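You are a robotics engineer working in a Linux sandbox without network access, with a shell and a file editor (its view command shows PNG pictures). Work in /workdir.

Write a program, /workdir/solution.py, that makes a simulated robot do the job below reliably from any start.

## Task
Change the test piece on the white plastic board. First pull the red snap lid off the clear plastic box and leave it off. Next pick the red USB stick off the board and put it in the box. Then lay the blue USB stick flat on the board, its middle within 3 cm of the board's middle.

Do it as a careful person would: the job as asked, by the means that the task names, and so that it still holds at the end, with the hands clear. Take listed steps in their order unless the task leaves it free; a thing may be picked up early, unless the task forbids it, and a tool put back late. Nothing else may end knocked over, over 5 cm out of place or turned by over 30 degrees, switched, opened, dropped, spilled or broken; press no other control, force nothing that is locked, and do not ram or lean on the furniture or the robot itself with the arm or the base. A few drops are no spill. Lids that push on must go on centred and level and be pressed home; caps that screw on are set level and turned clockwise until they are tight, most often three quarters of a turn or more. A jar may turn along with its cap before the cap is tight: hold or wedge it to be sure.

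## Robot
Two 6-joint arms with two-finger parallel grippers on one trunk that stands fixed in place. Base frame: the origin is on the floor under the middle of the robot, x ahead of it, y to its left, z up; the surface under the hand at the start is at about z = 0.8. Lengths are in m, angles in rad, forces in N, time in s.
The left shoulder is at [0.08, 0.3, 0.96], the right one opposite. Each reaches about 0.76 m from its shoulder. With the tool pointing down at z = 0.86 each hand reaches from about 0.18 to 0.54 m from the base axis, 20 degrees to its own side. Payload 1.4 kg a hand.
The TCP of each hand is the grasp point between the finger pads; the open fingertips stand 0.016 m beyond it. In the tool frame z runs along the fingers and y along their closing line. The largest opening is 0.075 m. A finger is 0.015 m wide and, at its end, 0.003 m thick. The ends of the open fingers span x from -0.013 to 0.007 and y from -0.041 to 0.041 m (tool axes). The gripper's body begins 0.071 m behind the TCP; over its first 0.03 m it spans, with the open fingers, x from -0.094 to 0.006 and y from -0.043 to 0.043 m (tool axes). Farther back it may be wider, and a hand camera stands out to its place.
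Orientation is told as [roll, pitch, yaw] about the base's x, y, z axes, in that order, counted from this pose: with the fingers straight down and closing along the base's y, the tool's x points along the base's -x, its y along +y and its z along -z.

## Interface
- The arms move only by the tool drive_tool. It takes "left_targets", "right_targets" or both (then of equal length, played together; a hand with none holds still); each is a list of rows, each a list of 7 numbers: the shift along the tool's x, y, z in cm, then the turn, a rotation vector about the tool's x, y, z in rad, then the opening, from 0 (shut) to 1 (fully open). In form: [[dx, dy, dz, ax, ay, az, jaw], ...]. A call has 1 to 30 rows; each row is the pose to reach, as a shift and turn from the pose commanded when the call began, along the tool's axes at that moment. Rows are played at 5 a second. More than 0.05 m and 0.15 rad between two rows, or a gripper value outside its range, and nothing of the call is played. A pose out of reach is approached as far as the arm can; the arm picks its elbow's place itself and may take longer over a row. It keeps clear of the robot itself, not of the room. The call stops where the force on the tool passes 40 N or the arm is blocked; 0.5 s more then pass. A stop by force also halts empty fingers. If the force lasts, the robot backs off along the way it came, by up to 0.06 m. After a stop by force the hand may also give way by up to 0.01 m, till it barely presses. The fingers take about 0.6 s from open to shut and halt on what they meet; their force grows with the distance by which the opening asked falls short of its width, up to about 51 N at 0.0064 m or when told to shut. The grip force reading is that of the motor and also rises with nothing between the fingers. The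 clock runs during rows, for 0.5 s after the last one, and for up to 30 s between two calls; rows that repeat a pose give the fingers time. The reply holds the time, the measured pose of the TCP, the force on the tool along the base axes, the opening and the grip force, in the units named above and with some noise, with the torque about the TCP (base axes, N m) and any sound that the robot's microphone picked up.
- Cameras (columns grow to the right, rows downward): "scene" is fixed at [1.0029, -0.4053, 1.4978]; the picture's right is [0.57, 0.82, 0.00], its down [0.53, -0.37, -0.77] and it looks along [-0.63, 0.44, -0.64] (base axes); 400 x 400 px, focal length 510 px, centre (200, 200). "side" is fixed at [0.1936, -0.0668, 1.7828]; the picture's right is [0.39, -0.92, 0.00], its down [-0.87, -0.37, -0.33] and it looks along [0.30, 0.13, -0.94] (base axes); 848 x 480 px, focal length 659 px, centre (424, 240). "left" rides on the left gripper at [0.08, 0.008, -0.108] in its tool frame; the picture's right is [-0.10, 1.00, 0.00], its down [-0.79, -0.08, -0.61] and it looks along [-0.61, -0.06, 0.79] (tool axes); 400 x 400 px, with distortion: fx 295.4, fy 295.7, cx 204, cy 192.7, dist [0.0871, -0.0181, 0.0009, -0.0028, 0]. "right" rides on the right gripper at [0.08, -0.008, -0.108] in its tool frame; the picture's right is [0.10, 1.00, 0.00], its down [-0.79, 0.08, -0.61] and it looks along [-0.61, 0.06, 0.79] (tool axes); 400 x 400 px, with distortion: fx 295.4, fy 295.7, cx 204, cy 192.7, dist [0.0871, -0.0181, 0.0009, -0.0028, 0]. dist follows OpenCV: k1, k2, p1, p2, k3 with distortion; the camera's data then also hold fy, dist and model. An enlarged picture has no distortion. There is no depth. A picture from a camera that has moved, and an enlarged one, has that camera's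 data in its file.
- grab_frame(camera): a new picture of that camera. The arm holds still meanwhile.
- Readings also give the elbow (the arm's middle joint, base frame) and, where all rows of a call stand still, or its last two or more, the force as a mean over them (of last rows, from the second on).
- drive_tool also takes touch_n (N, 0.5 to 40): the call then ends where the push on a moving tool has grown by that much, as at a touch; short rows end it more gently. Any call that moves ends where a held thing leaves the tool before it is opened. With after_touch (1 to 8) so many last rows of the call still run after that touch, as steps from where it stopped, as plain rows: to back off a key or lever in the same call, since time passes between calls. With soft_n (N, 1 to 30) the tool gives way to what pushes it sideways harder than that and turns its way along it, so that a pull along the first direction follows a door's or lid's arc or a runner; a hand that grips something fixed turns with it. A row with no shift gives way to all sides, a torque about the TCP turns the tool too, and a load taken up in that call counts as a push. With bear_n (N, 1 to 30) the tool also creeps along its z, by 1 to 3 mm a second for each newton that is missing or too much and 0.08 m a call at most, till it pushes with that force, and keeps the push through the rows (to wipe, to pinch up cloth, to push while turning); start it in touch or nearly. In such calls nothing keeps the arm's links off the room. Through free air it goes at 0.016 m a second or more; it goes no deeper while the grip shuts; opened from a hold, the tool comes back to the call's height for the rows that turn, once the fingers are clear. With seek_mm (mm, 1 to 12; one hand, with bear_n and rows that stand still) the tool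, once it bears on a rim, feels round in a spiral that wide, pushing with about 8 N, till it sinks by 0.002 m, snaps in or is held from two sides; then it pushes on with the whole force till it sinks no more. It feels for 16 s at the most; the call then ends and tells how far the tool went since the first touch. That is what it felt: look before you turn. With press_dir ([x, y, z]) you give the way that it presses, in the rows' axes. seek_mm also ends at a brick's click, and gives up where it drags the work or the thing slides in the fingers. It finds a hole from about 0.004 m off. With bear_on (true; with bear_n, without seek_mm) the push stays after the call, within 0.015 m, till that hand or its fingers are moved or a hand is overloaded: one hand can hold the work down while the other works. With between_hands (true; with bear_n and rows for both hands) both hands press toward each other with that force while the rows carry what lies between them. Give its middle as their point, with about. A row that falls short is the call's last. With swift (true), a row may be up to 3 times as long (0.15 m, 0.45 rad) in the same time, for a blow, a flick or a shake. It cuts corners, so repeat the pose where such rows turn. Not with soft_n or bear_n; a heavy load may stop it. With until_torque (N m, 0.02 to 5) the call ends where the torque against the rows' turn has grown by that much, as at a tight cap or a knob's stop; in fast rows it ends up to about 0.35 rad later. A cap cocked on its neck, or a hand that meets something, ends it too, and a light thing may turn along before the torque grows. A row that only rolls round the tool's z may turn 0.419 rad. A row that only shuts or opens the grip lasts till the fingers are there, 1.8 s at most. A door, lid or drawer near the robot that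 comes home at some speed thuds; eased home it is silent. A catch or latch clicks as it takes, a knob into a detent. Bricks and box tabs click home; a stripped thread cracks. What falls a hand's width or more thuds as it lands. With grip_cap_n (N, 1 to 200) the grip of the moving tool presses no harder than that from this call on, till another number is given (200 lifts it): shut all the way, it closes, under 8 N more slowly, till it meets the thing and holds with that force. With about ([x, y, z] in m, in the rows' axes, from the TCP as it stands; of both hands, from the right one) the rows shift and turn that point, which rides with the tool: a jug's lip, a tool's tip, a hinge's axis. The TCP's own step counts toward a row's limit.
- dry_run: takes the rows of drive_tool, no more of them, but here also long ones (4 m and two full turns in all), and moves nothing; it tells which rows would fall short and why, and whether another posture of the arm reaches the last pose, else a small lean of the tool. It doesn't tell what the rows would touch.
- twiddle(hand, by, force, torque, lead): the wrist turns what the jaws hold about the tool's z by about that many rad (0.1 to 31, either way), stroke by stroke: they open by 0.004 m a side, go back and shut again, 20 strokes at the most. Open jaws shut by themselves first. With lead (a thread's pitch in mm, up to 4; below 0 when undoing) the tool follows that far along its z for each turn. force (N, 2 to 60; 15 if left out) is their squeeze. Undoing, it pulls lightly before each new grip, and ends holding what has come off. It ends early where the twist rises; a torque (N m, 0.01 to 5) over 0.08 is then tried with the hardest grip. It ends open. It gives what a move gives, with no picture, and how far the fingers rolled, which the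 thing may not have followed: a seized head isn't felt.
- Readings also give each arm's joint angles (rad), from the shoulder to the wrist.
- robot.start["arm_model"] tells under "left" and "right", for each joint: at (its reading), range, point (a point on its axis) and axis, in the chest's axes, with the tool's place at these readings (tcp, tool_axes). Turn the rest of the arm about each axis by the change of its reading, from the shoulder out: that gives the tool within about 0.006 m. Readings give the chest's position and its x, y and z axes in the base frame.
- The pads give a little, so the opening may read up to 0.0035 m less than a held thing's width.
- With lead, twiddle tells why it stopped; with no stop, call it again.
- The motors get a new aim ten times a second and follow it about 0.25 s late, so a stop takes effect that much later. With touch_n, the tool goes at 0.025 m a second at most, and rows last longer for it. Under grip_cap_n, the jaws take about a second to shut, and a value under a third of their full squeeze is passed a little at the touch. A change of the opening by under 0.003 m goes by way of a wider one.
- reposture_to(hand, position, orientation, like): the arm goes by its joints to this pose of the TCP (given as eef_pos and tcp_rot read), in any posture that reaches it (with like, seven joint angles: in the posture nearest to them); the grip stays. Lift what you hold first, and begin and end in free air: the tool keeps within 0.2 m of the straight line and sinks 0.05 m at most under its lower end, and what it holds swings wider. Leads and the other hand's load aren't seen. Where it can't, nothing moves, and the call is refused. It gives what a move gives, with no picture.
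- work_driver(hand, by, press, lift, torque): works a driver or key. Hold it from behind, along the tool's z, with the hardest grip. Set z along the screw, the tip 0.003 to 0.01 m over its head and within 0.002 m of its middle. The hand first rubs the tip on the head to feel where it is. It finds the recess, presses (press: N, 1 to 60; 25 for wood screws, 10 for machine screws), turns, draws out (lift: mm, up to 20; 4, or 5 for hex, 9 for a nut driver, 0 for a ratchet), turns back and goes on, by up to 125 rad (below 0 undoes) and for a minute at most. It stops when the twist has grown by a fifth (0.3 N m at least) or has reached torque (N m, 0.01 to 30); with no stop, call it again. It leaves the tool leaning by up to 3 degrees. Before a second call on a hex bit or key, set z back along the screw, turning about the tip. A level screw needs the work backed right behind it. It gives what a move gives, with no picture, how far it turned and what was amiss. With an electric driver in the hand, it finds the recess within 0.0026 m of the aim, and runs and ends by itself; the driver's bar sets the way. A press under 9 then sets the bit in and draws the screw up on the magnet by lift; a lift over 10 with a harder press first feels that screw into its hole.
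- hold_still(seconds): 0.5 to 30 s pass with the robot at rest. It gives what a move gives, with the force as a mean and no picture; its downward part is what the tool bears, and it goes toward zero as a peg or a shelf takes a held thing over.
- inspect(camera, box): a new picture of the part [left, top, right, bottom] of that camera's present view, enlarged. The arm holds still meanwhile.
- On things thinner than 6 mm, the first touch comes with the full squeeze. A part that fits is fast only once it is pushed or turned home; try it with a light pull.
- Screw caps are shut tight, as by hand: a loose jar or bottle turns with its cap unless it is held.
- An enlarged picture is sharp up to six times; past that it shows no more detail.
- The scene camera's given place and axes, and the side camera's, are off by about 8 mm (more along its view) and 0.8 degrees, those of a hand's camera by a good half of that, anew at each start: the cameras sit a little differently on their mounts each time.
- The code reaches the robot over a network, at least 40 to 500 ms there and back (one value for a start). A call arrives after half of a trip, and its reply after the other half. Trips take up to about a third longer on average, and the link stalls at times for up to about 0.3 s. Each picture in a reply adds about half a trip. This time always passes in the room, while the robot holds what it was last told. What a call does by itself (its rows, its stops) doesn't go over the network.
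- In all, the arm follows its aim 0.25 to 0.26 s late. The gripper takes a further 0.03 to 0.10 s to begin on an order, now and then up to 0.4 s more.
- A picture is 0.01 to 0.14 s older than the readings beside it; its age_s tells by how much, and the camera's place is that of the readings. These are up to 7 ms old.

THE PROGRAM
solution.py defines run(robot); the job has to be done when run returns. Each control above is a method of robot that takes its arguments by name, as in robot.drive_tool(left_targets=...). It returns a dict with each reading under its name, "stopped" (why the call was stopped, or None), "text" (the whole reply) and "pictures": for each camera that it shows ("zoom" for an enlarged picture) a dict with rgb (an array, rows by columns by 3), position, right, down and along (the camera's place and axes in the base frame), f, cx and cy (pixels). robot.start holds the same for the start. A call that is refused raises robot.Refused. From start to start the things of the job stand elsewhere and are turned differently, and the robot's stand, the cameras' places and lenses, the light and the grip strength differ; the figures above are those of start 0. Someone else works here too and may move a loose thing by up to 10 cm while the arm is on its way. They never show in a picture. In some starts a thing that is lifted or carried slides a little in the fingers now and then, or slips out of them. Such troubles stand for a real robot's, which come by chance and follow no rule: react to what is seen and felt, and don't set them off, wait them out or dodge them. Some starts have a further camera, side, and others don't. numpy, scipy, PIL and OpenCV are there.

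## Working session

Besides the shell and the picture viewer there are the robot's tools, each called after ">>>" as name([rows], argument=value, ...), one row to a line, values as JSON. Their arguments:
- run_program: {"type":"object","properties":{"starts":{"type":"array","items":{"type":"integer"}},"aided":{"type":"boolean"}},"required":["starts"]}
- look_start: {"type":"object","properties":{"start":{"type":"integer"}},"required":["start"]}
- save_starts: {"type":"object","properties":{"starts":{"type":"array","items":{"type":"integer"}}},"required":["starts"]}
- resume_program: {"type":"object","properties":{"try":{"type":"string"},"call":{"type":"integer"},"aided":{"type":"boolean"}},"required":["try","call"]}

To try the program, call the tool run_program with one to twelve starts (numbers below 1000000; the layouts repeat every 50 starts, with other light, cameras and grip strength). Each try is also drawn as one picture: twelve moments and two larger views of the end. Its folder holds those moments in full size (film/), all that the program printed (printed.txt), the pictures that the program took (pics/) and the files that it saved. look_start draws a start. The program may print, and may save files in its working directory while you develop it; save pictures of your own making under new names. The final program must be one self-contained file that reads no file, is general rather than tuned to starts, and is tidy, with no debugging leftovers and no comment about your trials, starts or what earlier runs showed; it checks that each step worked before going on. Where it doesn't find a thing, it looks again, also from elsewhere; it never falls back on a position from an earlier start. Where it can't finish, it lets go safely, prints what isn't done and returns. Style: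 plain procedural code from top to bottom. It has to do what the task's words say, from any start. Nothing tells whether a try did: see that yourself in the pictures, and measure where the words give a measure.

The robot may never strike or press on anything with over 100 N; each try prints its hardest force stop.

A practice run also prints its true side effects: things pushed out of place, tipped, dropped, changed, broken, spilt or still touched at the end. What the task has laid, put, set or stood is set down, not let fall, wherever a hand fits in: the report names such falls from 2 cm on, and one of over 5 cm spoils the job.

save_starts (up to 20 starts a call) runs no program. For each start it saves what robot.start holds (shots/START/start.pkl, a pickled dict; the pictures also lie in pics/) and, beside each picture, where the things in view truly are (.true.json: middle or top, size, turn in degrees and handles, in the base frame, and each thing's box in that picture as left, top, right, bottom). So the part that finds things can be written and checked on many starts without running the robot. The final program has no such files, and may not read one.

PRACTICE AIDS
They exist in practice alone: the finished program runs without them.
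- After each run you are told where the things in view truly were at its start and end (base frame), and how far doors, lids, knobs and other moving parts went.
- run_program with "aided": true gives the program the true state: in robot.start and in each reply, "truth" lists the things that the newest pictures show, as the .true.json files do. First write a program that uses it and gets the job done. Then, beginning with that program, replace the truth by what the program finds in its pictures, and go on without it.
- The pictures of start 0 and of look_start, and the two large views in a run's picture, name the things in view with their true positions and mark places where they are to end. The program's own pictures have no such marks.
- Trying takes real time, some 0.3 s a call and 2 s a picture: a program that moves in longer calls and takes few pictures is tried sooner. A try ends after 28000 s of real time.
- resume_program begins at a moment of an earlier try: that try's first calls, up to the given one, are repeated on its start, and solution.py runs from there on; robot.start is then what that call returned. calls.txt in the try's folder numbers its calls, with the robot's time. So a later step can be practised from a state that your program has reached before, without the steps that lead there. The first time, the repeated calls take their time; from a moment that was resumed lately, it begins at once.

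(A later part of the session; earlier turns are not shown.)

```bash
cd /workdir && ls && cat mk.sh && wc -l src/*.py && ls runs | tail -20
```

```text
disp.py
dl.py
dv.py
e.py
kin.py
lay.py
lib.py
m2.py
mk.sh
ml.py
mont.py
o1.txt
o2.txt
pics
reach.py
runs
shots
show.py
solution.py
src
src_v1
src_v2
src_v3
start0
stats.py
t.py
t2.py
t_cov.py
t_gen.py
t_gen2.py
t_gen3.py
t_r2.py
t_r3.py
t_reach.py
t_rest.py
t_us.py
tr.sh
v
#!/bin/bash
# mk.sh [final|noside]
cd /workdir/src
cat a_motion.py b_vision.py c_task.py > ../solution.py
[ "$1" != final ] && cat z_dev.py >> ../solution.py
[ "$1" = noside ] && echo "NO_SIDE = True" >> ../solution.py
cd /tmp && python -c "import ast;ast.parse(open('/workdir/solution.py').read())"
  229 src/a_motion.py
  383 src/b_vision.py
  746 src/c_task.py
  202 src/x_aided.py
   95 src/z_dev.py
 1655 total
028_start176
028_start185
028_start188
028_start190
028_start196
029_start154
029_start155
029_start157
029_start160
029_start162
029_start164
030_start154
030_start155
030_start157
030_start160
030_start164
031_start154
031_start157
031_start161
031_start164
```

```bash
cd /workdir && cat src/a_motion.py
```

```text
import cv2
import numpy as np
from scipy.optimize import least_squares
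from scipy.spatial.transform import Rotation

TABLE = 0.800
BOARD_TOP = 0.813
OPENING = 0.075
HANDS = ("left", "right")
SIDE = {"left": 1.0, "right": -1.0}

state = {}


# ---------------------------------------------------------------- frames

def frame(position=(0, 0, 0), roll=0.0, pitch=0.0, yaw=0.0):
    """Rigid frame as a 4 x 4 matrix; angles in degrees."""
    T = np.eye(4)
    T[:3, :3] = Rotation.from_euler("xyz", [roll, pitch, yaw], degrees=True).as_matrix()
    T[:3, 3] = position
    return T


def tool(position, pitch=0.0, yaw=0.0, roll=0.0):
    """Pose of a hand; with no angles the fingers point straight down."""
    return frame(position, roll, pitch, yaw) @ np.diag([-1.0, 1.0, -1.0, 1.0])


def shifted(T, offset):
    return frame(offset) @ T


def raised(T, height):
    return shifted(T, (0, 0, height))


def at_height(T, z):
    return raised(T, z - T[2, 3])


def apply(T, points):
    return np.asarray(points) @ T[:3, :3].T + T[:3, 3]


def inv(T):
    return np.linalg.inv(T)


def turn_matrix(vector):
    return cv2.Rodrigues(np.asarray(vector, float))[0]


def turn_vector(R):
    return Rotation.from_matrix(R).as_rotvec()


def heading(T):
    """Turn of a frame about the vertical, in degrees."""
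    return np.degrees(np.arctan2(T[1, 0] - T[0, 1], T[0, 0] + T[1, 1]))


def length(vector):
    return float(np.linalg.norm(vector))


# ---------------------------------------------------------------- the arms

def call(name, **arguments):
    reply = getattr(state["robot"], name)(**arguments)
    state["now"].update({key: value for key, value in reply.items() if key != "pictures"})
    return reply


def pose(hand):
    roll, pitch, yaw = np.degrees(state["now"][hand + "_tcp_rot"])
    return tool(state["now"][hand + "_eef_pos"], pitch, yaw, roll)


def gap(hand):
    return state["now"][hand + "_finger_gap"]


def joints(hand):
    return np.array(state["now"][hand + "_joint angles"], float)


def forward(hand, angles):
    """Tool pose at these joint angles, and its Jacobian."""
    model = state["robot"].start["arm_model"][hand]
    R = np.array(state["now"]["chest axes"], float).T
    t = np.array(state["now"]["chest position"], float)
    axes, points = [], []
    for axis, point, at, angle in zip(model["axis"], model["point"], model["at"], angles):
        axes.append(R @ axis)
        points.append(R @ point + t)
        R = R @ turn_matrix(np.multiply(axis, angle - at))
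        t = points[-1] - R @ point
    T = np.eye(4)
    T[:3, :3] = R @ np.array(model["tool_axes"]).T
    T[:3, 3] = R @ model["tcp"] + t
    return T, np.vstack([np.cross(axes, T[:3, 3] - np.array(points)).T, np.array(axes).T])


def solve(hand, goal):
    """Joint angles for a pose and their least distance from a limit; (None, -1) if out of reach."""
    model = state["robot"].start["arm_model"][hand]
    low, high = np.array(model["range"], float).T
    free = high > low
    towards = goal[:3, 3] - np.array(state["now"]["chest position"]) - model["point"][0]
    swing = np.arctan2(towards[1], towards[0])
    roll = (swing - np.arctan2(-goal[0, 1], goal[1, 1]) + np.pi) % (2 * np.pi) - np.pi
    angles = np.clip([-SIDE[hand] * swing, 0.5, 0.0, 1.5, 0.9, 1.57, -SIDE[hand] * roll], low, high)
    weight = np.array([1, 1, 1, 0.2, 0.2, 0.2])
    for _ in range(40):
        T, J = forward(hand, angles)
        miss = weight * np.r_[goal[:3, 3] - T[:3, 3], turn_vector(goal[:3, :3] @ T[:3, :3].T)]
        if length(miss) < 3e-4:
            return angles, float(np.minimum(angles - low, high - angles)[free].min())
        J = J * weight[:, None]
        step = J.T @ np.linalg.solve(J @ J.T + 1e-4 * np.eye(6), miss)
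        angles = np.clip(angles + step / max(1.0, np.abs(step).max() / 0.4), low, high)
    return None, -1.0


def slack(hand, poses):
    """How far the joints stay from their limits at all of these poses (rad); below 0 if out of reach."""
    least = np.inf
    for goal in poses:
        least = min(least, solve(hand, goal)[1])
        if least < 0:
            break
    return least


def rows(hand, path):
    here = inv(pose(hand))
    steps = [here @ goal for goal in path]
    return [[*map(float, 100 * s[:3, 3]), *map(float, turn_vector(s[:3, :3])), state["jaw"][hand]] for s in steps]


def straight(start, goal, step):
    """Poses along a straight line, easing in and out."""
    turn = turn_vector(start[:3, :3].T @ goal[:3, :3])
    shift = goal[:3, 3] - start[:3, 3]
    path = []
    for share in eased(max(length(shift) / step, length(turn) / min(0.11, 5 * step))):
        T = shifted(start, share * shift)
        T[:3, :3] = start[:3, :3] @ turn_matrix(share * turn)
        path.append(T)
    return path


def eased(count):
    """Shares of a way, in steps of at most 1 / count, the first and last ones shorter."""
    steps = np.ones(max(1, int(np.ceil(count))))
    if len(steps) > 2:
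        steps = np.r_[0.4, steps, 0.6, 0.25]
    return np.cumsum(steps) / steps.sum()


def follow(hand, path, **options):
    """Play a path; returns why it was stopped, or None."""
    while path:
        part, path = path[:28], path[28:]
        stopped = call("drive_tool", **{hand + "_targets": rows(hand, part)}, **options)["stopped"]
        if stopped:
            return stopped
        if path:
            path = straight(pose(hand), path[0], 0.03) + path[1:]
    return None


def move(hand, goal, step=0.02, **options):
    return follow(hand, straight(pose(hand), goal, step), **options)


def settle(hand, goal, within=0.002, step=0.015):
    """Go straight to a pose and correct what the soft joints leave over."""
    for _ in range(3):
        error = inv(pose(hand)) @ goal
        if length(error[:3, 3]) < within and length(turn_vector(error[:3, :3])) < 0.03:
            break
        move(hand, goal, step)


def travel(hand, goal, step=0.03):
    """Go through free air joint by joint, so that the wrist turns the way it can."""
    end = solve(hand, goal)[0]
    if end is None:
        return move(hand, goal, step)
    begin = joints(hand)
    way = [forward(hand, begin + share * (end - begin))[0] for share in np.linspace(0, 1, 9)]
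    longest = max(max(length(b[:3, 3] - a[:3, 3]) / step,
                      length(turn_vector(a[:3, :3].T @ b[:3, :3])) / min(0.11, 5 * step))
                  for a, b in zip(way, way[1:]))
    here = pose(hand)
    path = []
    for share in eased(8 * longest):
        T = forward(hand, begin + share * (end - begin))[0]
        T = shifted(T, (1 - share) * (here[:3, 3] - way[0][:3, 3]))
        path.append(at_height(T, max(T[2, 3], min(here[2, 3], goal[2, 3]))))
    return follow(hand, path)


def set_jaw(hand, opening, **options):
    state["jaw"][hand] = float(min(1.0, opening / OPENING))
    return call("drive_tool", **{hand + "_targets": [[0, 0, 0, 0, 0, 0, state["jaw"][hand]]] * 3}, **options)


def lower(hand, goal, early, late, press=0.0):
    """Sink in small steps till the hand stops following; returns its height over the goal.

    The joints' friction hides a light touch in the force reading, so the touch is told
    from the motion. It is expected from `early` over the goal to `late` under it. The hand
    then eases off, less so by `press` (m).
    """
    if pose(hand)[2, 3] > goal[2, 3] + early + 0.008:
        move(hand, raised(goal, early + 0.006), 0.006)
    heights = [pose(hand)[2, 3] - goal[2, 3]]
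    while heights[-1] > -late and len(heights) < 25:
        drift = 0.4 * (goal[:2, 3] - pose(hand)[:2, 3])
        stopped = follow(hand, [shifted(pose(hand), (*drift, -0.004))])
        heights.append(pose(hand)[2, 3] - goal[2, 3])
        steps = 2 if heights[-1] < early else 4
        if stopped or len(heights) > steps and heights[-1 - steps] - heights[-1] < 0.0025:
            follow(hand, [raised(pose(hand), 0.002 * steps - press)])
            break
    return heights[-1]
```

```bash
cd /workdir && cat src/b_vision.py
```

```text
# ---------------------------------------------------------------- pictures

def project(picture, points):
    """Pixels of points given in the base frame."""
    points = np.asarray(points) - picture["position"]
    depth = np.maximum(points @ picture["along"], 0.01)
    x, y = points @ picture["right"] / depth, points @ picture["down"] / depth
    if picture.get("dist") is not None:
        k1, k2, p1, p2 = picture["dist"][:4]
        r2 = np.minimum(x * x + y * y, 2.0)
        k = 1 + k1 * r2 + k2 * r2 * r2
        x, y = x * k + 2 * p1 * x * y + p2 * (r2 + 2 * x * x), y * k + p1 * (r2 + 2 * y * y) + 2 * p2 * x * y
    return np.stack([picture["cx"] + picture["f"] * x, picture["cy"] + picture.get("fy", picture["f"]) * y], -1)


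def sample(image, pixels):
    """Values of an image at pixels of any array shape."""
    flat = np.clip(pixels, -9999, 9999).astype(np.float32).reshape(-1, pixels.shape[-2], 2)
    values = cv2.remap(image, flat, None, cv2.INTER_LINEAR, borderMode=cv2.BORDER_REPLICATE)
    return values.reshape(pixels.shape[:-1] + image.shape[2:])


def in_view(picture, pixels):
    """Which pixels lie in the picture and aren't hidden by the camera's own gripper."""
    return sample(picture["clear"], pixels[None])[0] > 0.99


def prepare(picture, hand_pose=None, opening=OPENING, mount=(0, 0, 0)):
    """Add the channels used below to a picture, and mask the gripper of a hand's camera."""
    picture = dict(picture)
    rgb = cv2.GaussianBlur(picture["rgb"].astype(np.float32), (0, 0), 0.7) + 6
    clear = np.zeros(rgb.shape[:2], np.float32)
    clear[2:-2, 2:-2] = 1
    if hand_pose is not None:
        picture["position"] = picture["position"] + hand_pose[:3, :3] @ mount
        parts = [[(x, y, z) for x in (-0.1, 0.008) for y in (-0.055, 0.055) for z in (-0.061, -0.09)]]
        for side in (-1, 1):
            parts.append([(x, side * (opening / 2 + y), z)
                          for far, thick, z in ((-0.008, 0.004, 0.017), (-0.1, 0.023, -0.045), (-0.1, 0.023, -0.07))
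                          for x in (far, 0.006) for y in (0, thick)])
        for part in parts:
            hull = cv2.convexHull(np.round(project(picture, apply(hand_pose, part))).astype(np.int32))
            cv2.fillConvexPoly(clear, hull, 0)
    brightness = rgb.mean(2)
    seen = (clear > 0) & (rgb.max(2) < 258) & (rgb.min(2) > 0.6 * rgb.max(2))
    white = np.ones(3)
    if seen.sum() > 500:
        white = np.median(rgb[seen & (brightness >= np.percentile(brightness[seen], 65))], axis=0)
    red, green, blue = np.moveaxis(np.log(rgb / white.astype(np.float32)), 2, 0)
    picture.update(clear=clear, light=(red + green + blue) / 3, hue=green - blue,
                   red=red - np.maximum(green, blue), blue=blue - np.maximum(red, green))
    return picture


# ---------------------------------------------------------------- fitting outlines

def changed(T, points, changes):
    """Points of the frame T after each of several small shifts and turns (rows of 6) of it."""
    turns = Rotation.from_rotvec(changes[:, 3:]).as_matrix()
    return apply(T, points @ turns.transpose(0, 2, 1) + changes[:, None, :3])


def edge_normals(picture, T, points, tangents):
    """Pixels of outline points and the outline's normals there, pointing outward."""
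    pixels = project(picture, apply(T, points))
    along = project(picture, apply(T, points + 0.001 * tangents)) - pixels
    along /= np.linalg.norm(along, axis=1, keepdims=True) + 1e-9
    return pixels, np.column_stack([-along[:, 1], along[:, 0]])


def share_in_view(picture, T, outline):
    points = outline(apply(inv(T), picture["position"]))[0]
    return float(in_view(picture, project(picture, apply(T, points))).mean())


def fit(picture, image, outline, guess, spread, contrast, search=True):
    """Fit a thing's outline to the edges where `image` falls by about `contrast` or more.

    outline(eye) gives points and tangents in the thing's frame, counter-clockwise as seen
    from the eye. `spread` is the doubt about the guess: three shifts (m) and three turns
    (rad) in the thing's frame. Returns the frame and the share of the visible outline that
    lies on an edge.
    """
    spread = np.maximum(spread, 1e-6)
    eye = apply(inv(guess), picture["position"])
    points, tangents = outline(eye)
    change = np.zeros(6)

    def placed(change):
        T = frame(change[:3])
        T[:3, :3] = turn_matrix(change[3:])
        return guess @ T

    if search:
        random = np.random.default_rng(0)
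        scatter = np.diag(spread ** 2)
        for _ in range(9):
            tries = random.multivariate_normal(change, scatter, 700, method="cholesky")
            pixels, normals = edge_normals(picture, placed(change), points, tangents)
            shown = in_view(picture, pixels)
            if shown.sum() < 8:
                return guess, 0.0
            moved = project(picture, changed(guess, points[shown], tries))
            width = np.clip(0.5 * np.median(np.abs(((moved - pixels[shown]) * normals[shown]).sum(2))), 1.5, 7)
            fall = sample(image, moved - width * normals[shown]) - sample(image, moved + width * normals[shown])
            score = (np.tanh(fall / contrast) * sample(picture["clear"], moved)).mean(1)
            best = tries[np.argsort(0.004 * ((tries / spread) ** 2).sum(1) - score)[:35]]
            change = best.mean(0)
            scatter = 0.75 * np.cov(best.T) + 0.25 * scatter
    for reach in (6, 5, 4, 3, 3):
        points, tangents = outline(apply(inv(placed(change)), picture["position"]))
        pixels, normals = edge_normals(picture, placed(change), points, tangents)
        shown = in_view(picture, pixels - 3 * normals) & in_view(picture, pixels + 3 * normals)
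        if shown.sum() < 8:
            return guess, 0.0
        points, pixels, normals = points[shown], pixels[shown], normals[shown]
        offsets = np.arange(-reach, reach + 0.1, 0.25)
        across = pixels[:, None] + offsets[:, None] * normals[:, None]
        fall = sample(image, across - 1.5 * normals[:, None]) - sample(image, across + 1.5 * normals[:, None])
        found, weight = offsets[fall.argmax(1)], np.clip(fall.max(1) / contrast, 0, 1)

        def misses(change):
            moved = project(picture, changed(guess, points, change[None]))[0]
            miss = ((moved - pixels) * normals).sum(1) - found
            return np.r_[weight * np.sign(miss) * np.sqrt(np.log1p(miss ** 2)), 0.7 * change / spread]

        change = least_squares(misses, change, x_scale=spread, max_nfev=12).x
    return placed(change), float(np.mean((np.abs(found) < 1.6) & (weight > 0.5)))


def line(start, end, count):
    points = np.linspace(start, end, count)
    return points, np.tile(np.subtract(end, start) / length(np.subtract(end, start)), (count, 1))


def joined(parts):
    return np.vstack([part[0] for part in parts]), np.vstack([part[1] for part in parts])


def finger_outline(opening):
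    """The fingers' ends as the hand's camera sees them, in the tool frame."""
    parts = []
    for side in (-1, 1):
        inner, outer = side * opening / 2, side * (opening / 2 + 0.003)
        edges = [((0.005, inner + side * 0.0006, 0.016), (0.005, outer - side * 0.0006, 0.016), 4),
                 ((0.005, outer + side * 0.0001, 0.0145), (0.005, outer + side * 0.0022, 0.002), 8),
                 ((-0.012, inner, 0.011), (0.002, inner, 0.016), 8)]
        parts += [line(*((a, b) if side < 0 else (b, a)), count) for a, b, count in edges]
    return joined(parts)


def rounded(half_width, half_length, radius, count=72):
    """Points round a rounded rectangle and the outward directions there."""
    a, b = half_width - radius, half_length - radius
    points, outward = [], []
    for quarter, (x, y) in enumerate(((a, b), (-a, b), (-a, -b), (a, -b))):
        for angle in (quarter + np.linspace(0, 1, 6)) * np.pi / 2:
            outward.append((np.cos(angle), np.sin(angle)))
            points.append(np.add((x, y), np.multiply(radius, outward[-1])))
        run = 2 * (b if quarter % 2 else a)
        steps = max(2, round(count * run / (4 * (half_width + half_length))))
        for share in np.arange(1, steps) / steps:
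            outward.append(outward[-1])
            points.append(points[-1] + np.array([-outward[-1][1], outward[-1][0]]) * run / steps)
    return np.array(points), np.array(outward)


def silhouette(points, outward, profile, eye):
    """Outline of a body with this (outset, height) profile along its edge, as seen from the eye."""
    outset, height = np.array(profile).T
    away = ((eye[:2] - points) * outward).sum(1)
    best = ((outset - away[:, None]) / np.maximum(np.abs(eye[2] - height), 1e-4)).argmax(1)
    turn = 1 if eye[2] > height.mean() else -1
    return (np.column_stack([points + outset[best, None] * outward, height[best]]),
            turn * np.column_stack([-outward[:, 1], outward[:, 0], np.zeros(len(points))]))


def lid_outline(eye):
    """The lid's outline in the frame of the box: origin under its middle, y along it."""
    points, outward = rounded(0.049, 0.085, 0.029)
    skirt = np.abs(points[:, 0]) > 0.029
    parts = [silhouette(points[skirt], outward[skirt], [(0, 0.051), (0, 0.0655), (-0.0024, 0.068)], eye)]
    for end in (-1, 1):
        tab = np.linspace((-0.022, end * 0.085), (0.022, end * 0.085), 8)
        profile = [(0.0007, 0.041), (0.0007, 0.0655), (-0.0024, 0.068)]
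        parts.append(silhouette(tab, np.tile((0.0, end), (8, 1)), profile, eye))
    return joined(parts)


def underside_outline(eye):
    """What shows red from under the box's +y end: the near skirt, and the lid in the box's mouth."""
    points, tangents = lid_outline(eye)
    near = points[:, 1] > 0.03
    mouth, outward = rounded(0.0395, 0.0754, 0.021)
    far = mouth[:, 1] < 0.02
    return joined([(points[near], tangents[near]), silhouette(mouth[far], outward[far], [(0, 0.058)], eye),
                   line((0.022, 0.0846, 0.041), (-0.022, 0.0846, 0.041), 8)])


def stick_outline(eye):
    """The coloured body of a USB stick; its frame lies under the body's middle, y along it."""
    return silhouette(*rounded(0.0097, 0.0215, 0.005, 36), [(0, 0.002), (0, 0.007)], eye)


def box_edges(eye, rest):
    """Points round the mouth and foot of the open box, lying as `rest` tells, and their tangents.

    The tangents are zero where the eye, or each of several, doesn't see the point on the outline.
    """
    points, outward = rounded(0.0445, 0.0805, 0.025, 30)
    mouth, out = np.insert(points, 2, 0.06, 1), np.insert(outward, 2, 0, 1)
    eye = apply(inv(rest), eye)[..., None, :]
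    facing = np.where(((eye - mouth) * (out - (0, 0, 0.14))).sum(-1) > 0, 1, 0)
    sense = np.concatenate([(eye[..., 2] > 0.06) - facing, facing - (eye[..., 2] < 0.002)], -1)
    tangents = np.tile(np.cross((0, 0, 1), out), (2, 1)) @ rest[:3, :3].T
    return apply(rest, np.vstack([mouth, mouth - 0.008 * out - (0, 0, 0.058)])), tangents * sense[..., None]


# ---------------------------------------------------------------- finding things

# The ways the open box can lie. On its side or end, the mouth faces -x.
RESTS = {"upright": frame(),
         "side": frame((0.024, 0, 0), pitch=-81) @ frame((0.036, 0, 0)),
         "end": frame((0.018, 0, 0), pitch=-81) @ frame((0.072, 0, 0), yaw=90),
         "upside down": frame((0, 0, 0.061), pitch=180)}


def top_view(picture, place, half, cell):
    """Pixels of a level square grid about the frame `place`; rows run along its y, columns along its x."""
    ticks = np.arange(-half, half + cell / 2, cell)
    x, y = np.meshgrid(ticks, ticks)
    return project(picture, apply(place, np.dstack([x, y, 0 * x])))


def patches(picture, colour, z, cell, core, least):
    """Patches of a colour, seen as if they lay at height z: (frame with y along it, width, length)."""
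    place, half = frame((0.42, -0.04, z)), 0.6
    mask = (picture[colour] > least) & (picture["clear"] > 0) & (picture["light"] > -2.0)
    if colour == "red":
        mask &= picture["hue"] < 0.25 + 0.15 * picture["red"]
    mask = (sample(mask.astype(np.float32), top_view(picture, place, half, cell)) > 0.5).astype(np.uint8)
    mask[:, :int((0.12 - place[0, 3] + half) / cell)] = 0
    disc = cv2.getStructuringElement(cv2.MORPH_ELLIPSE, (int(core / cell) | 1,) * 2)
    count, labels, boxes, _ = cv2.connectedComponentsWithStats(cv2.dilate(mask, disc))
    found = []
    for label, (left, top, across, down, _) in enumerate(boxes[1:], 1):
        part = np.s_[top:top + down, left:left + across]
        points = cv2.findNonZero(mask[part] * (labels[part] == label))
        (u, v), (width, long), angle = cv2.minAreaRect(points)
        if width > long:
            width, long, angle = long, width, angle + 90
        if len(points) > 0.2 * width * long:
            spot = apply(place, ((left + u) * cell - half, (top + v) * cell - half, 0))
            found.append((frame(spot, yaw=(angle + 90) % 180 - 90), width * cell, long * cell))
    return found


def doubt(picture, shift, turn):
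    """Spread for a fit: a hand's camera also sees the table at a slightly wrong height and tilt."""
    return [shift, shift, 0.007, 0.05, 0.05, turn] if picture.get("dist") is not None else [shift, shift, 0, 0, 0, turn]


def find_lids(picture, base=TABLE):
    """(quality, frame) for each lid in a picture; the frame is that of a box under it at height `base`."""
    found = []
    for place, width, long in patches(picture, "red", base + 0.06, 0.002, 0.004, 0.3):
        if 0.05 < width < 0.15 and 0.08 < long < 0.24:
            whole = long > 0.15
            for yaw in (0,) if whole else (0, 90):
                guess = at_height(place, base) @ frame(yaw=yaw)
                T, quality = fit(picture, picture["red"], lid_outline, guess,
                                 doubt(picture, 0.008 if whole else 0.02, 0.12 if whole else 0.25), 0.25)
                quality *= min(1.0, share_in_view(picture, T, lid_outline) / 0.4)
                found.append((quality, T if abs(heading(T)) <= 90 else T @ frame(yaw=180)))
    return found


def find_sticks(picture, colour, base):
    """(quality, frame) for each USB stick of that colour lying at height `base`.

    The frame's y points to the plug, which is the end that the label lies nearer to.
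    """
    found = []
    for least in (0.35, 0.15):
        for place, width, long in patches(picture, colour, base + 0.005, 0.001, 0.014, least):
            if not (0.011 < width < 0.042 and 0.022 < long < 0.068) or place[0, 3] > 0.8:
                continue
            if any(quality > 0.8 and length(T[:2, 3] - place[:2, 3]) < 0.03 for quality, T in found):
                continue
            size = int(0.016 * picture["f"] / length(place[:3, 3] - picture["position"])) | 1
            filled = cv2.morphologyEx(1 - np.exp(-picture[colour]), cv2.MORPH_CLOSE,
                                      cv2.getStructuringElement(cv2.MORPH_ELLIPSE, (size, size)))
            spread = np.multiply(doubt(picture, 0.004, 0.2), [1, 1.5, 1, 0.3, 0.3, 1])
            T, quality = fit(picture, filled, stick_outline, at_height(place, base), spread, 0.12)
            ends = [top_view(picture, T @ frame((0, end * 0.016, 0.008)), 0.004, 0.001) for end in (1, -1)]
            depth = [sample(picture[colour], end).mean() for end in ends]
            orange = sample(picture["hue"], ends[np.argmax(depth)]).mean() > 0.4 * max(depth)
            if max(depth) > (0.6 if colour == "red" else 0.22) and not orange:
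                quality *= min(1.0, share_in_view(picture, T, stick_outline) / 0.8)
                found.append((quality, T if depth[0] < depth[1] else T @ frame(yaw=180)))
    return found


def find_open_box(picture, near, reach, turn, rest="upright"):
    """[(quality, frame)] of the clear box within `reach` (m) and `turn` (degrees) of the frame `near`.

    It shows a little darker than the table; coloured and black things are left out.
    """
    def outline(eye):
        points, tangents = box_edges(eye, RESTS[rest])
        return points[tangents.any(1)], tangents[tangents.any(1)]

    def scores(T, shifts):
        eyes = apply(inv(T), picture["position"]) - shifts
        points, tangents = box_edges(eyes, RESTS[rest])
        out = np.cross(points - eyes[:, None], tangents)
        size = np.linalg.norm(out, axis=2)
        out *= 0.005 / (size[:, :, None] + 1e-9)
        inner, outer = (project(picture, apply(T, points + shifts[:, None] + step)) for step in (-out, out))
        shown = sample(picture["clear"], inner) * sample(picture["clear"], outer) * (size > 0)
        rise = np.tanh((sample(picture["light"], outer) - sample(picture["light"], inner)) / 0.08)
        return (shown * (rise - 0.2)).sum(1) / (shown.sum(1) + 0.3 * (size > 0).sum(1))

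    plain = (picture["red"] < 0.25) & (picture["blue"] < 0.3) & (picture["light"] > -1.0)
    picture = dict(picture, clear=picture["clear"] * cv2.erode(plain.astype(np.float32), np.ones((5, 5))))
    steps = np.arange(-reach, reach + 0.001, 0.006)
    grid = np.array([(x, y, 0) for x in steps for y in steps if np.hypot(x, y) < reach])
    turned = [near @ frame(yaw=yaw) for yaw in np.arange(-turn, turn + 1, 6)]
    score = np.array([scores(T, grid) for T in turned])
    places = np.array([apply(T, grid) for T in turned])
    least = max(0.2, score.max() - 0.12)
    found = []
    while score.max() > least and len(found) < 4:
        row, column = np.unravel_index(score.argmax(), score.shape)
        T, quality = fit(picture, -picture["light"], outline, turned[row] @ frame(grid[column]),
                         doubt(picture, 0.005, 0.06), 0.06)
        found.append((float(max(score[row, column], scores(T, np.zeros((1, 3)))[0]) + quality / 2), T))
        score[np.linalg.norm(places - places[row, column], axis=2) < 0.02] = 0
    return sorted(found, key=lambda hit: -hit[0])[:1]


def find_board(picture, near):
    """[(quality, frame)] of the board, whose middle lies within 0.2 m of the frame `near`.

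    It is white on white, so every place and turn is scored by the faint steps in brightness
    along its four edges, and by the black-framed plate in one of its corners.
    """
    cell, side, corner, reach = 0.002, 82, 68, 100

    def window(image, dx, dy):
        x, y = len(image) // 2 + dx, len(image) // 2 + dy
        return image[y - reach:y + reach + 1, x - reach:x + reach + 1]

    def along(image, axis, count):
        return cv2.blur(image.astype(np.float32), (1, count) if axis else (count, 1))

    best = (-np.inf, None)
    for yaw in np.arange(-45, 45, 1.25):
        place = frame((*near[:2, 3], BOARD_TOP), yaw=yaw)
        pixels = top_view(picture, place, 0.4, cell)
        light = sample(picture["light"], pixels)
        shown = cv2.erode(sample(picture["clear"], pixels), np.ones((5, 5))) > 0.99
        support, bars = [0, 0], []
        for axis in (0, 1):
            smooth = along(light, axis, 9)
            at = {k: np.roll(smooth, -k, axis) for k in (-12, -4, -1, 1, 4, 12)}
            for end in (-1, 1):
                fall = at[-end] - at[end] - 0.25 * np.maximum(at[-4 * end] - at[4 * end], 0)
                step = np.tanh(fall / 0.012) * shown * (at[-4 * end] > -0.7)
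                step *= np.where(step < 0, 0.5, np.where(at[12 * end] > -0.8, 1.0, 0.35))
                support[axis] += window(along(step, axis, 2 * side), end * side * axis, end * side * (1 - axis))
                dark = np.minimum((np.roll(light, 3 * end, axis) - light) / 0.4, 1) * shown
                bars.append(np.roll(along(dark, axis, 21), -12 * end, axis))
        plate = cv2.dilate(np.maximum(np.min(bars, 0), 0), np.ones((5, 5)))
        plate = np.max([window(plate, dx, dy) for dx in (-corner, corner) for dy in (-corner, corner)], 0)
        score = support[0] + support[1] + plate
        row, column = np.unravel_index(score.argmax(), score.shape)
        if score[row, column] > best[0]:
            quality = float(min(support[0][row, column], support[1][row, column]) + 0.5 * plate[row, column])
            best = (score[row, column], (quality, place @ frame(((column - reach) * cell, (row - reach) * cell, 0))))
    return [best[1]]
```

```bash
cd /workdir && sed -n 1,400p src/c_task.py
```

```text
# ---------------------------------------------------------------- poses

# Grips, in the frame of the box. RIM pinches the lid's raised rim and WALL the open box's wall,
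# both with the right hand; UNDERSIDE takes the narrow foot of the box with the left.
RIM = tool((-0.043, 0.03, 0.082), yaw=90)
WALL = frame((-0.040, 0.0, 0.060), pitch=-4) @ tool((0, 0, 0), yaw=90)
UNDERSIDE = tool((0, 0.030, 0.005), -125, -90) @ frame((0.007, 0, -0.016))
# Where the box is held, tilted, while the lid is pulled off.
BETWEEN_HANDS = frame((0.38, -0.05, 1.005), roll=50) @ frame(-RIM[:3, 3])
# Slants of a hand at a stick, and what they cost: the flatter it lies, the less its camera sees.
PITCHES = {-22: 0.0, -10: 0.12, -34: 0.12, -44: 0.6}
# Height of the box's frame for a lid that lies on the table.
LOOSE_LID = TABLE - 0.043
# From here the right hand's camera sees the part of the table where the lid is to go.
OVER_FREE_TABLE = tool((0.27, -0.40, 1.04), -10)
PARK = {hand: tool((0.27, 0.55 * SIDE[hand], 0.99), -5) for hand in HANDS}
LOOKOUTS = [(hand, tool((x, y * SIDE[hand], 1.03), pitch, yaw * SIDE[hand]))
            for x, y, pitch, yaw in ((0.30, 0.18, 0, -10), (0.40, 0.36, 10, -80), (0.36, 0.38, 0, 10), (0.42, 0.14, -15, -20))
            for hand in HANDS]


def leaned(hand, goal, axis=None, pivot=None):
    """The pose, leaned outward about a point as far as the arm needs to reach it."""
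    pivot = goal[:3, 3] if pivot is None else pivot
    if axis is None:
        out = pivot[:2] - (0.06, 0.3 * SIDE[hand])
        axis = np.array([out[1], -out[0], 0]) / length(out)
    for angle in np.radians(np.arange(0, 46, 3)):
        lean = np.eye(4)
        lean[:3, :3] = turn_matrix(angle * axis)
        T = frame(pivot) @ lean @ frame(-pivot) @ goal
        if solve(hand, T)[1] > 0.04:
            return T
    return goal


def level(T, z=TABLE):
    return frame((*T[:2, 3], z), yaw=heading(T))


def apart(A, B):
    return length(A[:2, 3] - B[:2, 3])


def turn_between(A, B):
    return length(turn_vector(A[:3, :3].T @ B[:3, :3]))


def holds(hand):
    return state["jaw"][hand] == 0 and gap(hand) > 0.0012


def rise(hand, z=0.94):
    """Go straight up out of the clutter, then on to height z."""
    if pose(hand)[2, 3] < 0.885:
        move(hand, leaned(hand, at_height(pose(hand), 0.895)), 0.012)
    if pose(hand)[2, 3] < z - 0.01:
        move(hand, leaned(hand, at_height(pose(hand), z)))


def park(hand):
    if length(pose(hand)[:3, 3] - PARK[hand][:3, 3]) > 0.04:
        rise(hand)
        travel(hand, PARK[hand])


def set_down(hand, goal, opening):
    """Lower what the hand holds till it stands, let go and rise; tells whether it was held to the end."""
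    if holds(hand):
        settle(hand, raised(goal, 0.03))
    if holds(hand):
        lower(hand, goal, 0.008, 0.03)
    held = holds(hand)
    set_jaw(hand, opening)
    move(hand, raised(pose(hand), 0.035), 0.012)
    rise(hand)
    return held


def best(hand, options):
    """(score, pose) of the best of these (cost, pose) options that the hand reaches; (-inf, None) if none."""
    top = (-np.inf, None)
    for cost, T in sorted(options, key=lambda option: option[0]):
        if 0.3 - cost <= top[0]:
            break
        spare = min(0.3, slack(hand, [T, raised(T, 0.05)]))
        if spare > 0.05 and spare - cost > top[0]:
            top = (spare - cost, T)
    return top


def outside_box(box, points):
    """Level distance of points from the box's wall at its mouth; below 0 inside."""
    beyond = np.abs(apply(inv(box), points)[..., :2]) - (0.019, 0.055)
    return np.linalg.norm(np.maximum(beyond, 0), axis=-1) + np.minimum(beyond.max(-1), 0) - 0.022


def scrape(goal, opening, box):
    """How far the gripper would cut into the wall of the open box at this pose."""
    points = [(x, side * (opening / 2 + 0.003 + 0.28 * back), 0.016 - back)
              for back in np.arange(0, 0.1, 0.0125) for x in (0.006, -0.007 - back) for side in (-1, 1)]
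    points = apply(goal, points + [(x, y, -0.09) for x in (0.04, 0.07, 0.1) for y in (-0.025, 0.025)])
    points = points[points[:, 2] < box[2, 3] + 0.063]
    distance = outside_box(box, points)
    if outside_box(box, goal[:3, 3]) > 0:
        return max(0.0, 0.008 - distance.min())
    return max(0.0, distance[distance < 0.03].max() + 0.002)


def grasps(hand, stick):
    """Ways to take a stick by the sides of its body; those like one that has just missed cost more."""
    missed = [goal for by, goal in state["missed"] if by == hand and apart(goal, stick) < 0.04]
    options = []
    for pitch, cost in PITCHES.items():
        for twist in (0, 15, -15, 28, -28):
            for end in (1, -1):
                T = stick @ tool((0, 0, 0.017), pitch, end * 90 + twist)
                again = sum(0.25 if turn_between(T, goal) < 0.15 else 0.08 for goal in missed)
                options.append((cost + (twist / 42) ** 2 + again + 15 * scrape(T, 0.04, state["box"]), T))
    return options


def drops(box):
    """Ways to reach down to the bottom of the box."""
    options = []
    for pitch in (-22, -34):
        for yaw in (0, 12, -12, 25, -25, 45, -45, 70, -70, 90):
            for end in (1, -1):
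                for back in (0, 0.02):
                    T = box @ tool((0, -end * back, 0.02), pitch, end * 90 + yaw)
                    options.append((PITCHES[pitch] + abs(yaw) / 200 + back + 15 * scrape(T, 0.029, box), T))
    return options


def lays(spot):
    """Ways to lay a stick on a spot."""
    options = []
    for pitch, cost in PITCHES.items():
        for yaw in range(-90, 91, 30):
            T = tool(spot[:3, 3] + (0, 0, 0.017), pitch, yaw)
            options.append((cost + 15 * scrape(T, 0.029, state["box"]), T))
    return options


# ---------------------------------------------------------------- looking

def take_in(camera, picture):
    """Prepare a picture. Where a hand's camera really sits is learnt from how it sees the empty fingers."""
    if camera not in HANDS:
        return prepare(picture)
    mounts = state["mounts"][camera]
    if len(mounts) < 5 and not holds(camera):
        plain = prepare(picture)
        T, quality = fit(plain, -plain["light"], lambda eye: finger_outline(gap(camera)), pose(camera),
                         [0.004] * 3 + [0] * 3, 0.4)
        if quality > 0.9:
            mounts.append(-(inv(pose(camera)) @ T)[:3, 3])
    return prepare(picture, pose(camera), gap(camera), np.median(mounts, 0) if mounts else np.zeros(3))


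def look(camera):
    return take_in(camera, call("grab_frame", camera=camera)["pictures"][camera])


def survey(hands=HANDS):
    """Pictures of the fixed cameras, with the arms out of the way."""
    for hand in hands:
        park(hand)
    return [look(camera) for camera in ("side", "scene") if camera in state["robot"].start["pictures"]]


def strongest(found, least):
    quality, thing = max(found, key=lambda hit: hit[0], default=(0.0, None))
    return thing if quality >= least else None


def search(find, pictures):
    """The best hit of `find` in these pictures; while there is no clear one, the hands look from elsewhere."""
    found = [hit for picture in pictures for hit in find(picture)]
    for hand, lookout in LOOKOUTS:
        if strongest(found, 0.7) is not None:
            break
        travel(hand, leaned(hand, lookout))
        found += find(look(hand))
        park(hand)
    return strongest(found, 0.4)


def off_board(place):
    """Distance of a place from the board's edge; below 0 on the board."""
    return np.abs((inv(state["board"]) @ place)[:2, 3]).max() - 0.165


def ground(place):
    return BOARD_TOP if off_board(place) < 0 else TABLE


def sticks(picture, colour):
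    """Sticks of a colour, each at the height of what it lies on."""
    found = []
    for base in (TABLE, BOARD_TOP):
        found += [(quality, T) for quality, T in find_sticks(picture, colour, base)
                  if ground(T) == base or abs(off_board(T)) < 0.02]
    return found


def clutter(pictures, place, half_width, half_length):
    """How much speaks against a patch of the table: what no picture shows, what none shows bare, and any colour."""
    x, y = np.meshgrid(np.arange(-half_width, half_width, 0.004), np.arange(-half_length, half_length, 0.004))
    seen, bare, colour = False, False, 0.0
    for picture in pictures:
        pixels = project(picture, apply(place, np.dstack([x, y, 0 * x])))
        light, red, blue, clear = (sample(picture[channel], pixels) for channel in ("light", "red", "blue", "clear"))
        coloured = (clear > 0.99) & (light > -2.0) & (np.maximum(red, blue) > 0.22)
        seen = seen | (clear > 0.99)
        bare = bare | (clear > 0.99) & (light > -0.55) & ~coloured
        colour = max(colour, coloured.mean())
    return np.mean(np.where(bare, 0, np.where(seen, 1, 0.1))) + 3 * colour


def approach(hand, thing, find, plan, heights, back=0.0):
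    """Bring the hand to the last of these heights over its goal at a thing, looking at each height.

    plan(thing) gives the goal; the looks are taken from `back` behind it. Where the thing is no
    longer in its place, the hand backs off and looks anew. Returns the thing and the goal, or None.
    """
    for _ in range(4):
        goal = plan(thing)
        if goal is None:
            break
        vantage = shifted(goal, thing[:3, 3] - apply(goal, (-0.025, 0, 0.19)))
        travel(hand, leaned(hand, vantage, pivot=thing[:3, 3]))
        expected = thing
        thing = strongest([(quality - apart(T, expected), T) for quality, T in find(look(hand), expected)], 0.45)
        goal = None if thing is None else plan(thing)
        if goal is None:
            break
        if turn_between(goal, vantage) > 0.6 or apart(thing, expected) > 0.07:
            continue
        for height in heights:
            settle(hand, leaned(hand, shifted(goal, (*back * goal[:2, 0], height))))
            seen = strongest([hit for hit in find(look(hand), thing) if apart(hit[1], thing) < 0.03], 0.5)
            if seen is None:
                break
            change = min((T @ inv(thing) for T in (seen, seen @ frame(yaw=180))), key=lambda T: abs(heading(T)))
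            if abs(heading(change)) > 20:
                break
            thing, goal = seen, change @ goal
        else:
            settle(hand, leaned(hand, raised(goal, heights[-1])))
            return thing, goal
        rise(hand)
    return None


# ---------------------------------------------------------------- the lid

def reach_over(box, grip):
    """The right hand's pose for a grip on the box's near side, leaned across the box if it stands far off."""
    return raised(leaned("right", raised(box @ grip, 0.025), -box[:3, 1]), -0.025)


def pinches_rim():
    return holds("right") and 0.006 < gap("right") < 0.016


def grips_underside():
    return holds("left") and gap("left") > 0.066


def lids(picture, near):
    return find_lids(picture, ground(near))


def lift_closed_box():
    """Pinch the lid's rim and hold the box up, tilted, in front of the left hand.

    A box that has fallen over or far from its place is only turned upright or stood back.
    """
    pictures = survey()
    if "home" in state and strongest([hit for picture in pictures for hit in find_lids(picture)], 0.7) is None:
        if tip_upright(*fallen_box()):
            return
        pictures = survey()
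    box = search(find_lids, pictures)
    if box is None:
        return
    box = level(box, ground(box))
    if "home" in state and (apart(box, state["home"]) > 0.1 or slack("right", [reach_over(box, RIM)]) < 0.04):
        pinch_fallen(box, lids, RIM, 0.025, 0.006)
        if holds("right"):
            stand_box(RIM)
        return
    set_jaw("right", 0.04)
    reached = approach("right", box, lids, lambda box: reach_over(box, RIM), (0.06, 0.025))
    if reached is None:
        return
    box, goal = reached
    if lower("right", goal, 0.008, 0.025, 0.006) < 0.018:
        set_jaw("right", 0)
    if pinches_rim():
        if "home" not in state:
            state.update(home=level(box), box=level(box))
        move("right", leaned("right", shifted(pose("right"), (-0.01, 0, 0.05))), 0.012)
    if pinches_rim():
        travel("right", BETWEEN_HANDS @ RIM, 0.018)
        settle("right", BETWEEN_HANDS @ RIM)
    else:
        set_jaw("right", 0.04)


def see_underside(box, shift, turn):
    """Where the held box is according to the left hand's camera; None if it doesn't show."""
    picture = look("left")

    def near(guess, shift, turn):
        return fit(picture, picture["red"], underside_outline, guess, [shift] * 3 + [turn] * 3, 0.12)[::-1]

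    found = [near(box, shift, turn)]
    if strongest(found, 0.8) is None:
        found += [near(box @ frame((x, y, 0)), 0.012, 0.07) for x in (0, -0.025, 0.025) for y in (-0.025, -0.05, 0.025)]
    return strongest(found, 0.7)


def grip_underside():
    """Slide the left hand's open fingers along both sides of the box's foot, which they barely span, and shut."""
    box = pose("right") @ inv(RIM)
    set_jaw("left", OPENING)
    travel("left", box @ frame((0, 0.115, -0.02)) @ UNDERSIDE)
    for step, away in enumerate((0.075, 0.042, 0.042, 0.042, 0.042, 0.042)):
        box = see_underside(box, *((0.012, 0.07) if step == 0 else (0.007, 0.05) if step == 1 else (0.005, 0.04)))
        if box is None or not pinches_rim():
            return
        goal = box @ frame((0, away, 0)) @ UNDERSIDE
        miss = inv(goal) @ pose("left")
        if abs(miss[1, 3]) < 0.001 and length(miss[:3, 3]) < 0.0025 and length(turn_vector(miss[:3, :3])) < 0.03:
            break
        move("left", goal, 0.012)
    for _ in range(3):
        move("left", box @ UNDERSIDE, 0.006)
        seen = see_underside(box, 0.004, 0.04)
        box = box if seen is None else seen
        if length((inv(box @ UNDERSIDE) @ pose("left"))[:3, 3]) < 0.004:
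            break
    set_jaw("left", 0)


def withdraw_left():
    """Open the left hand and draw it out from under the box."""
    box = pose("left") @ inv(UNDERSIDE)
    set_jaw("left", OPENING)
    if apart(box, BETWEEN_HANDS) < 0.1:
        move("left", box @ frame((0, 0.03, -0.012)) @ UNDERSIDE, 0.008)
        move("left", box @ frame((0, 0.12, -0.015)) @ UNDERSIDE)


def pinch_held_rim():
    """Take the lid's rim anew while the left hand holds the box."""
    box = pose("left") @ state["in left"]
    set_jaw("right", 0.04)
    for height in (0.05, 0.025, 0.0):
        settle("right", box @ frame((0, 0, height)) @ RIM)
        picture = look("right")
        T, quality = fit(picture, picture["red"], lid_outline, box, [0.006] * 3 + [0.05] * 3, 0.25)
        box = T if quality > 0.7 else box
    move("right", box @ frame((0, 0, -0.004)) @ RIM, 0.006)
    set_jaw("right", 0)


def pull_lid():
    """Draw the hands apart; tells whether the lid came off."""
    up = (pose("right") @ inv(RIM))[:3, 2]
    begin = pose("right")[:3, 3] - pose("left")[:3, 3]
    for _ in range(9):
        reply = call("drive_tool", right_targets=rows("right", [shifted(pose("right"), 0.006 * up)]),
                     left_targets=rows("left", [shifted(pose("left"), -0.006 * up)]))
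        both = pinches_rim() and grips_underside()
        if "pop" in reply["text"] or both and (pose("right")[:3, 3] - pose("left")[:3, 3] - begin) @ up > 0.045:
            move("right", shifted(pose("right"), 0.03 * up))
            return True
        if reply["stopped"] or not both:
            break
    return False


def open_box():
    """Get the lid into the right hand and the box into the left."""
    for _ in range(8):
        if not holds("right"):
            if grips_underside():
                pinch_held_rim()
            else:
                lift_closed_box()
        if pinches_rim() and not grips_underside():
            grip_underside()
            state["in left"] = inv(pose("left")) @ pose("right") @ inv(RIM)
        if pinches_rim() and grips_underside() and pull_lid():
            return True
```

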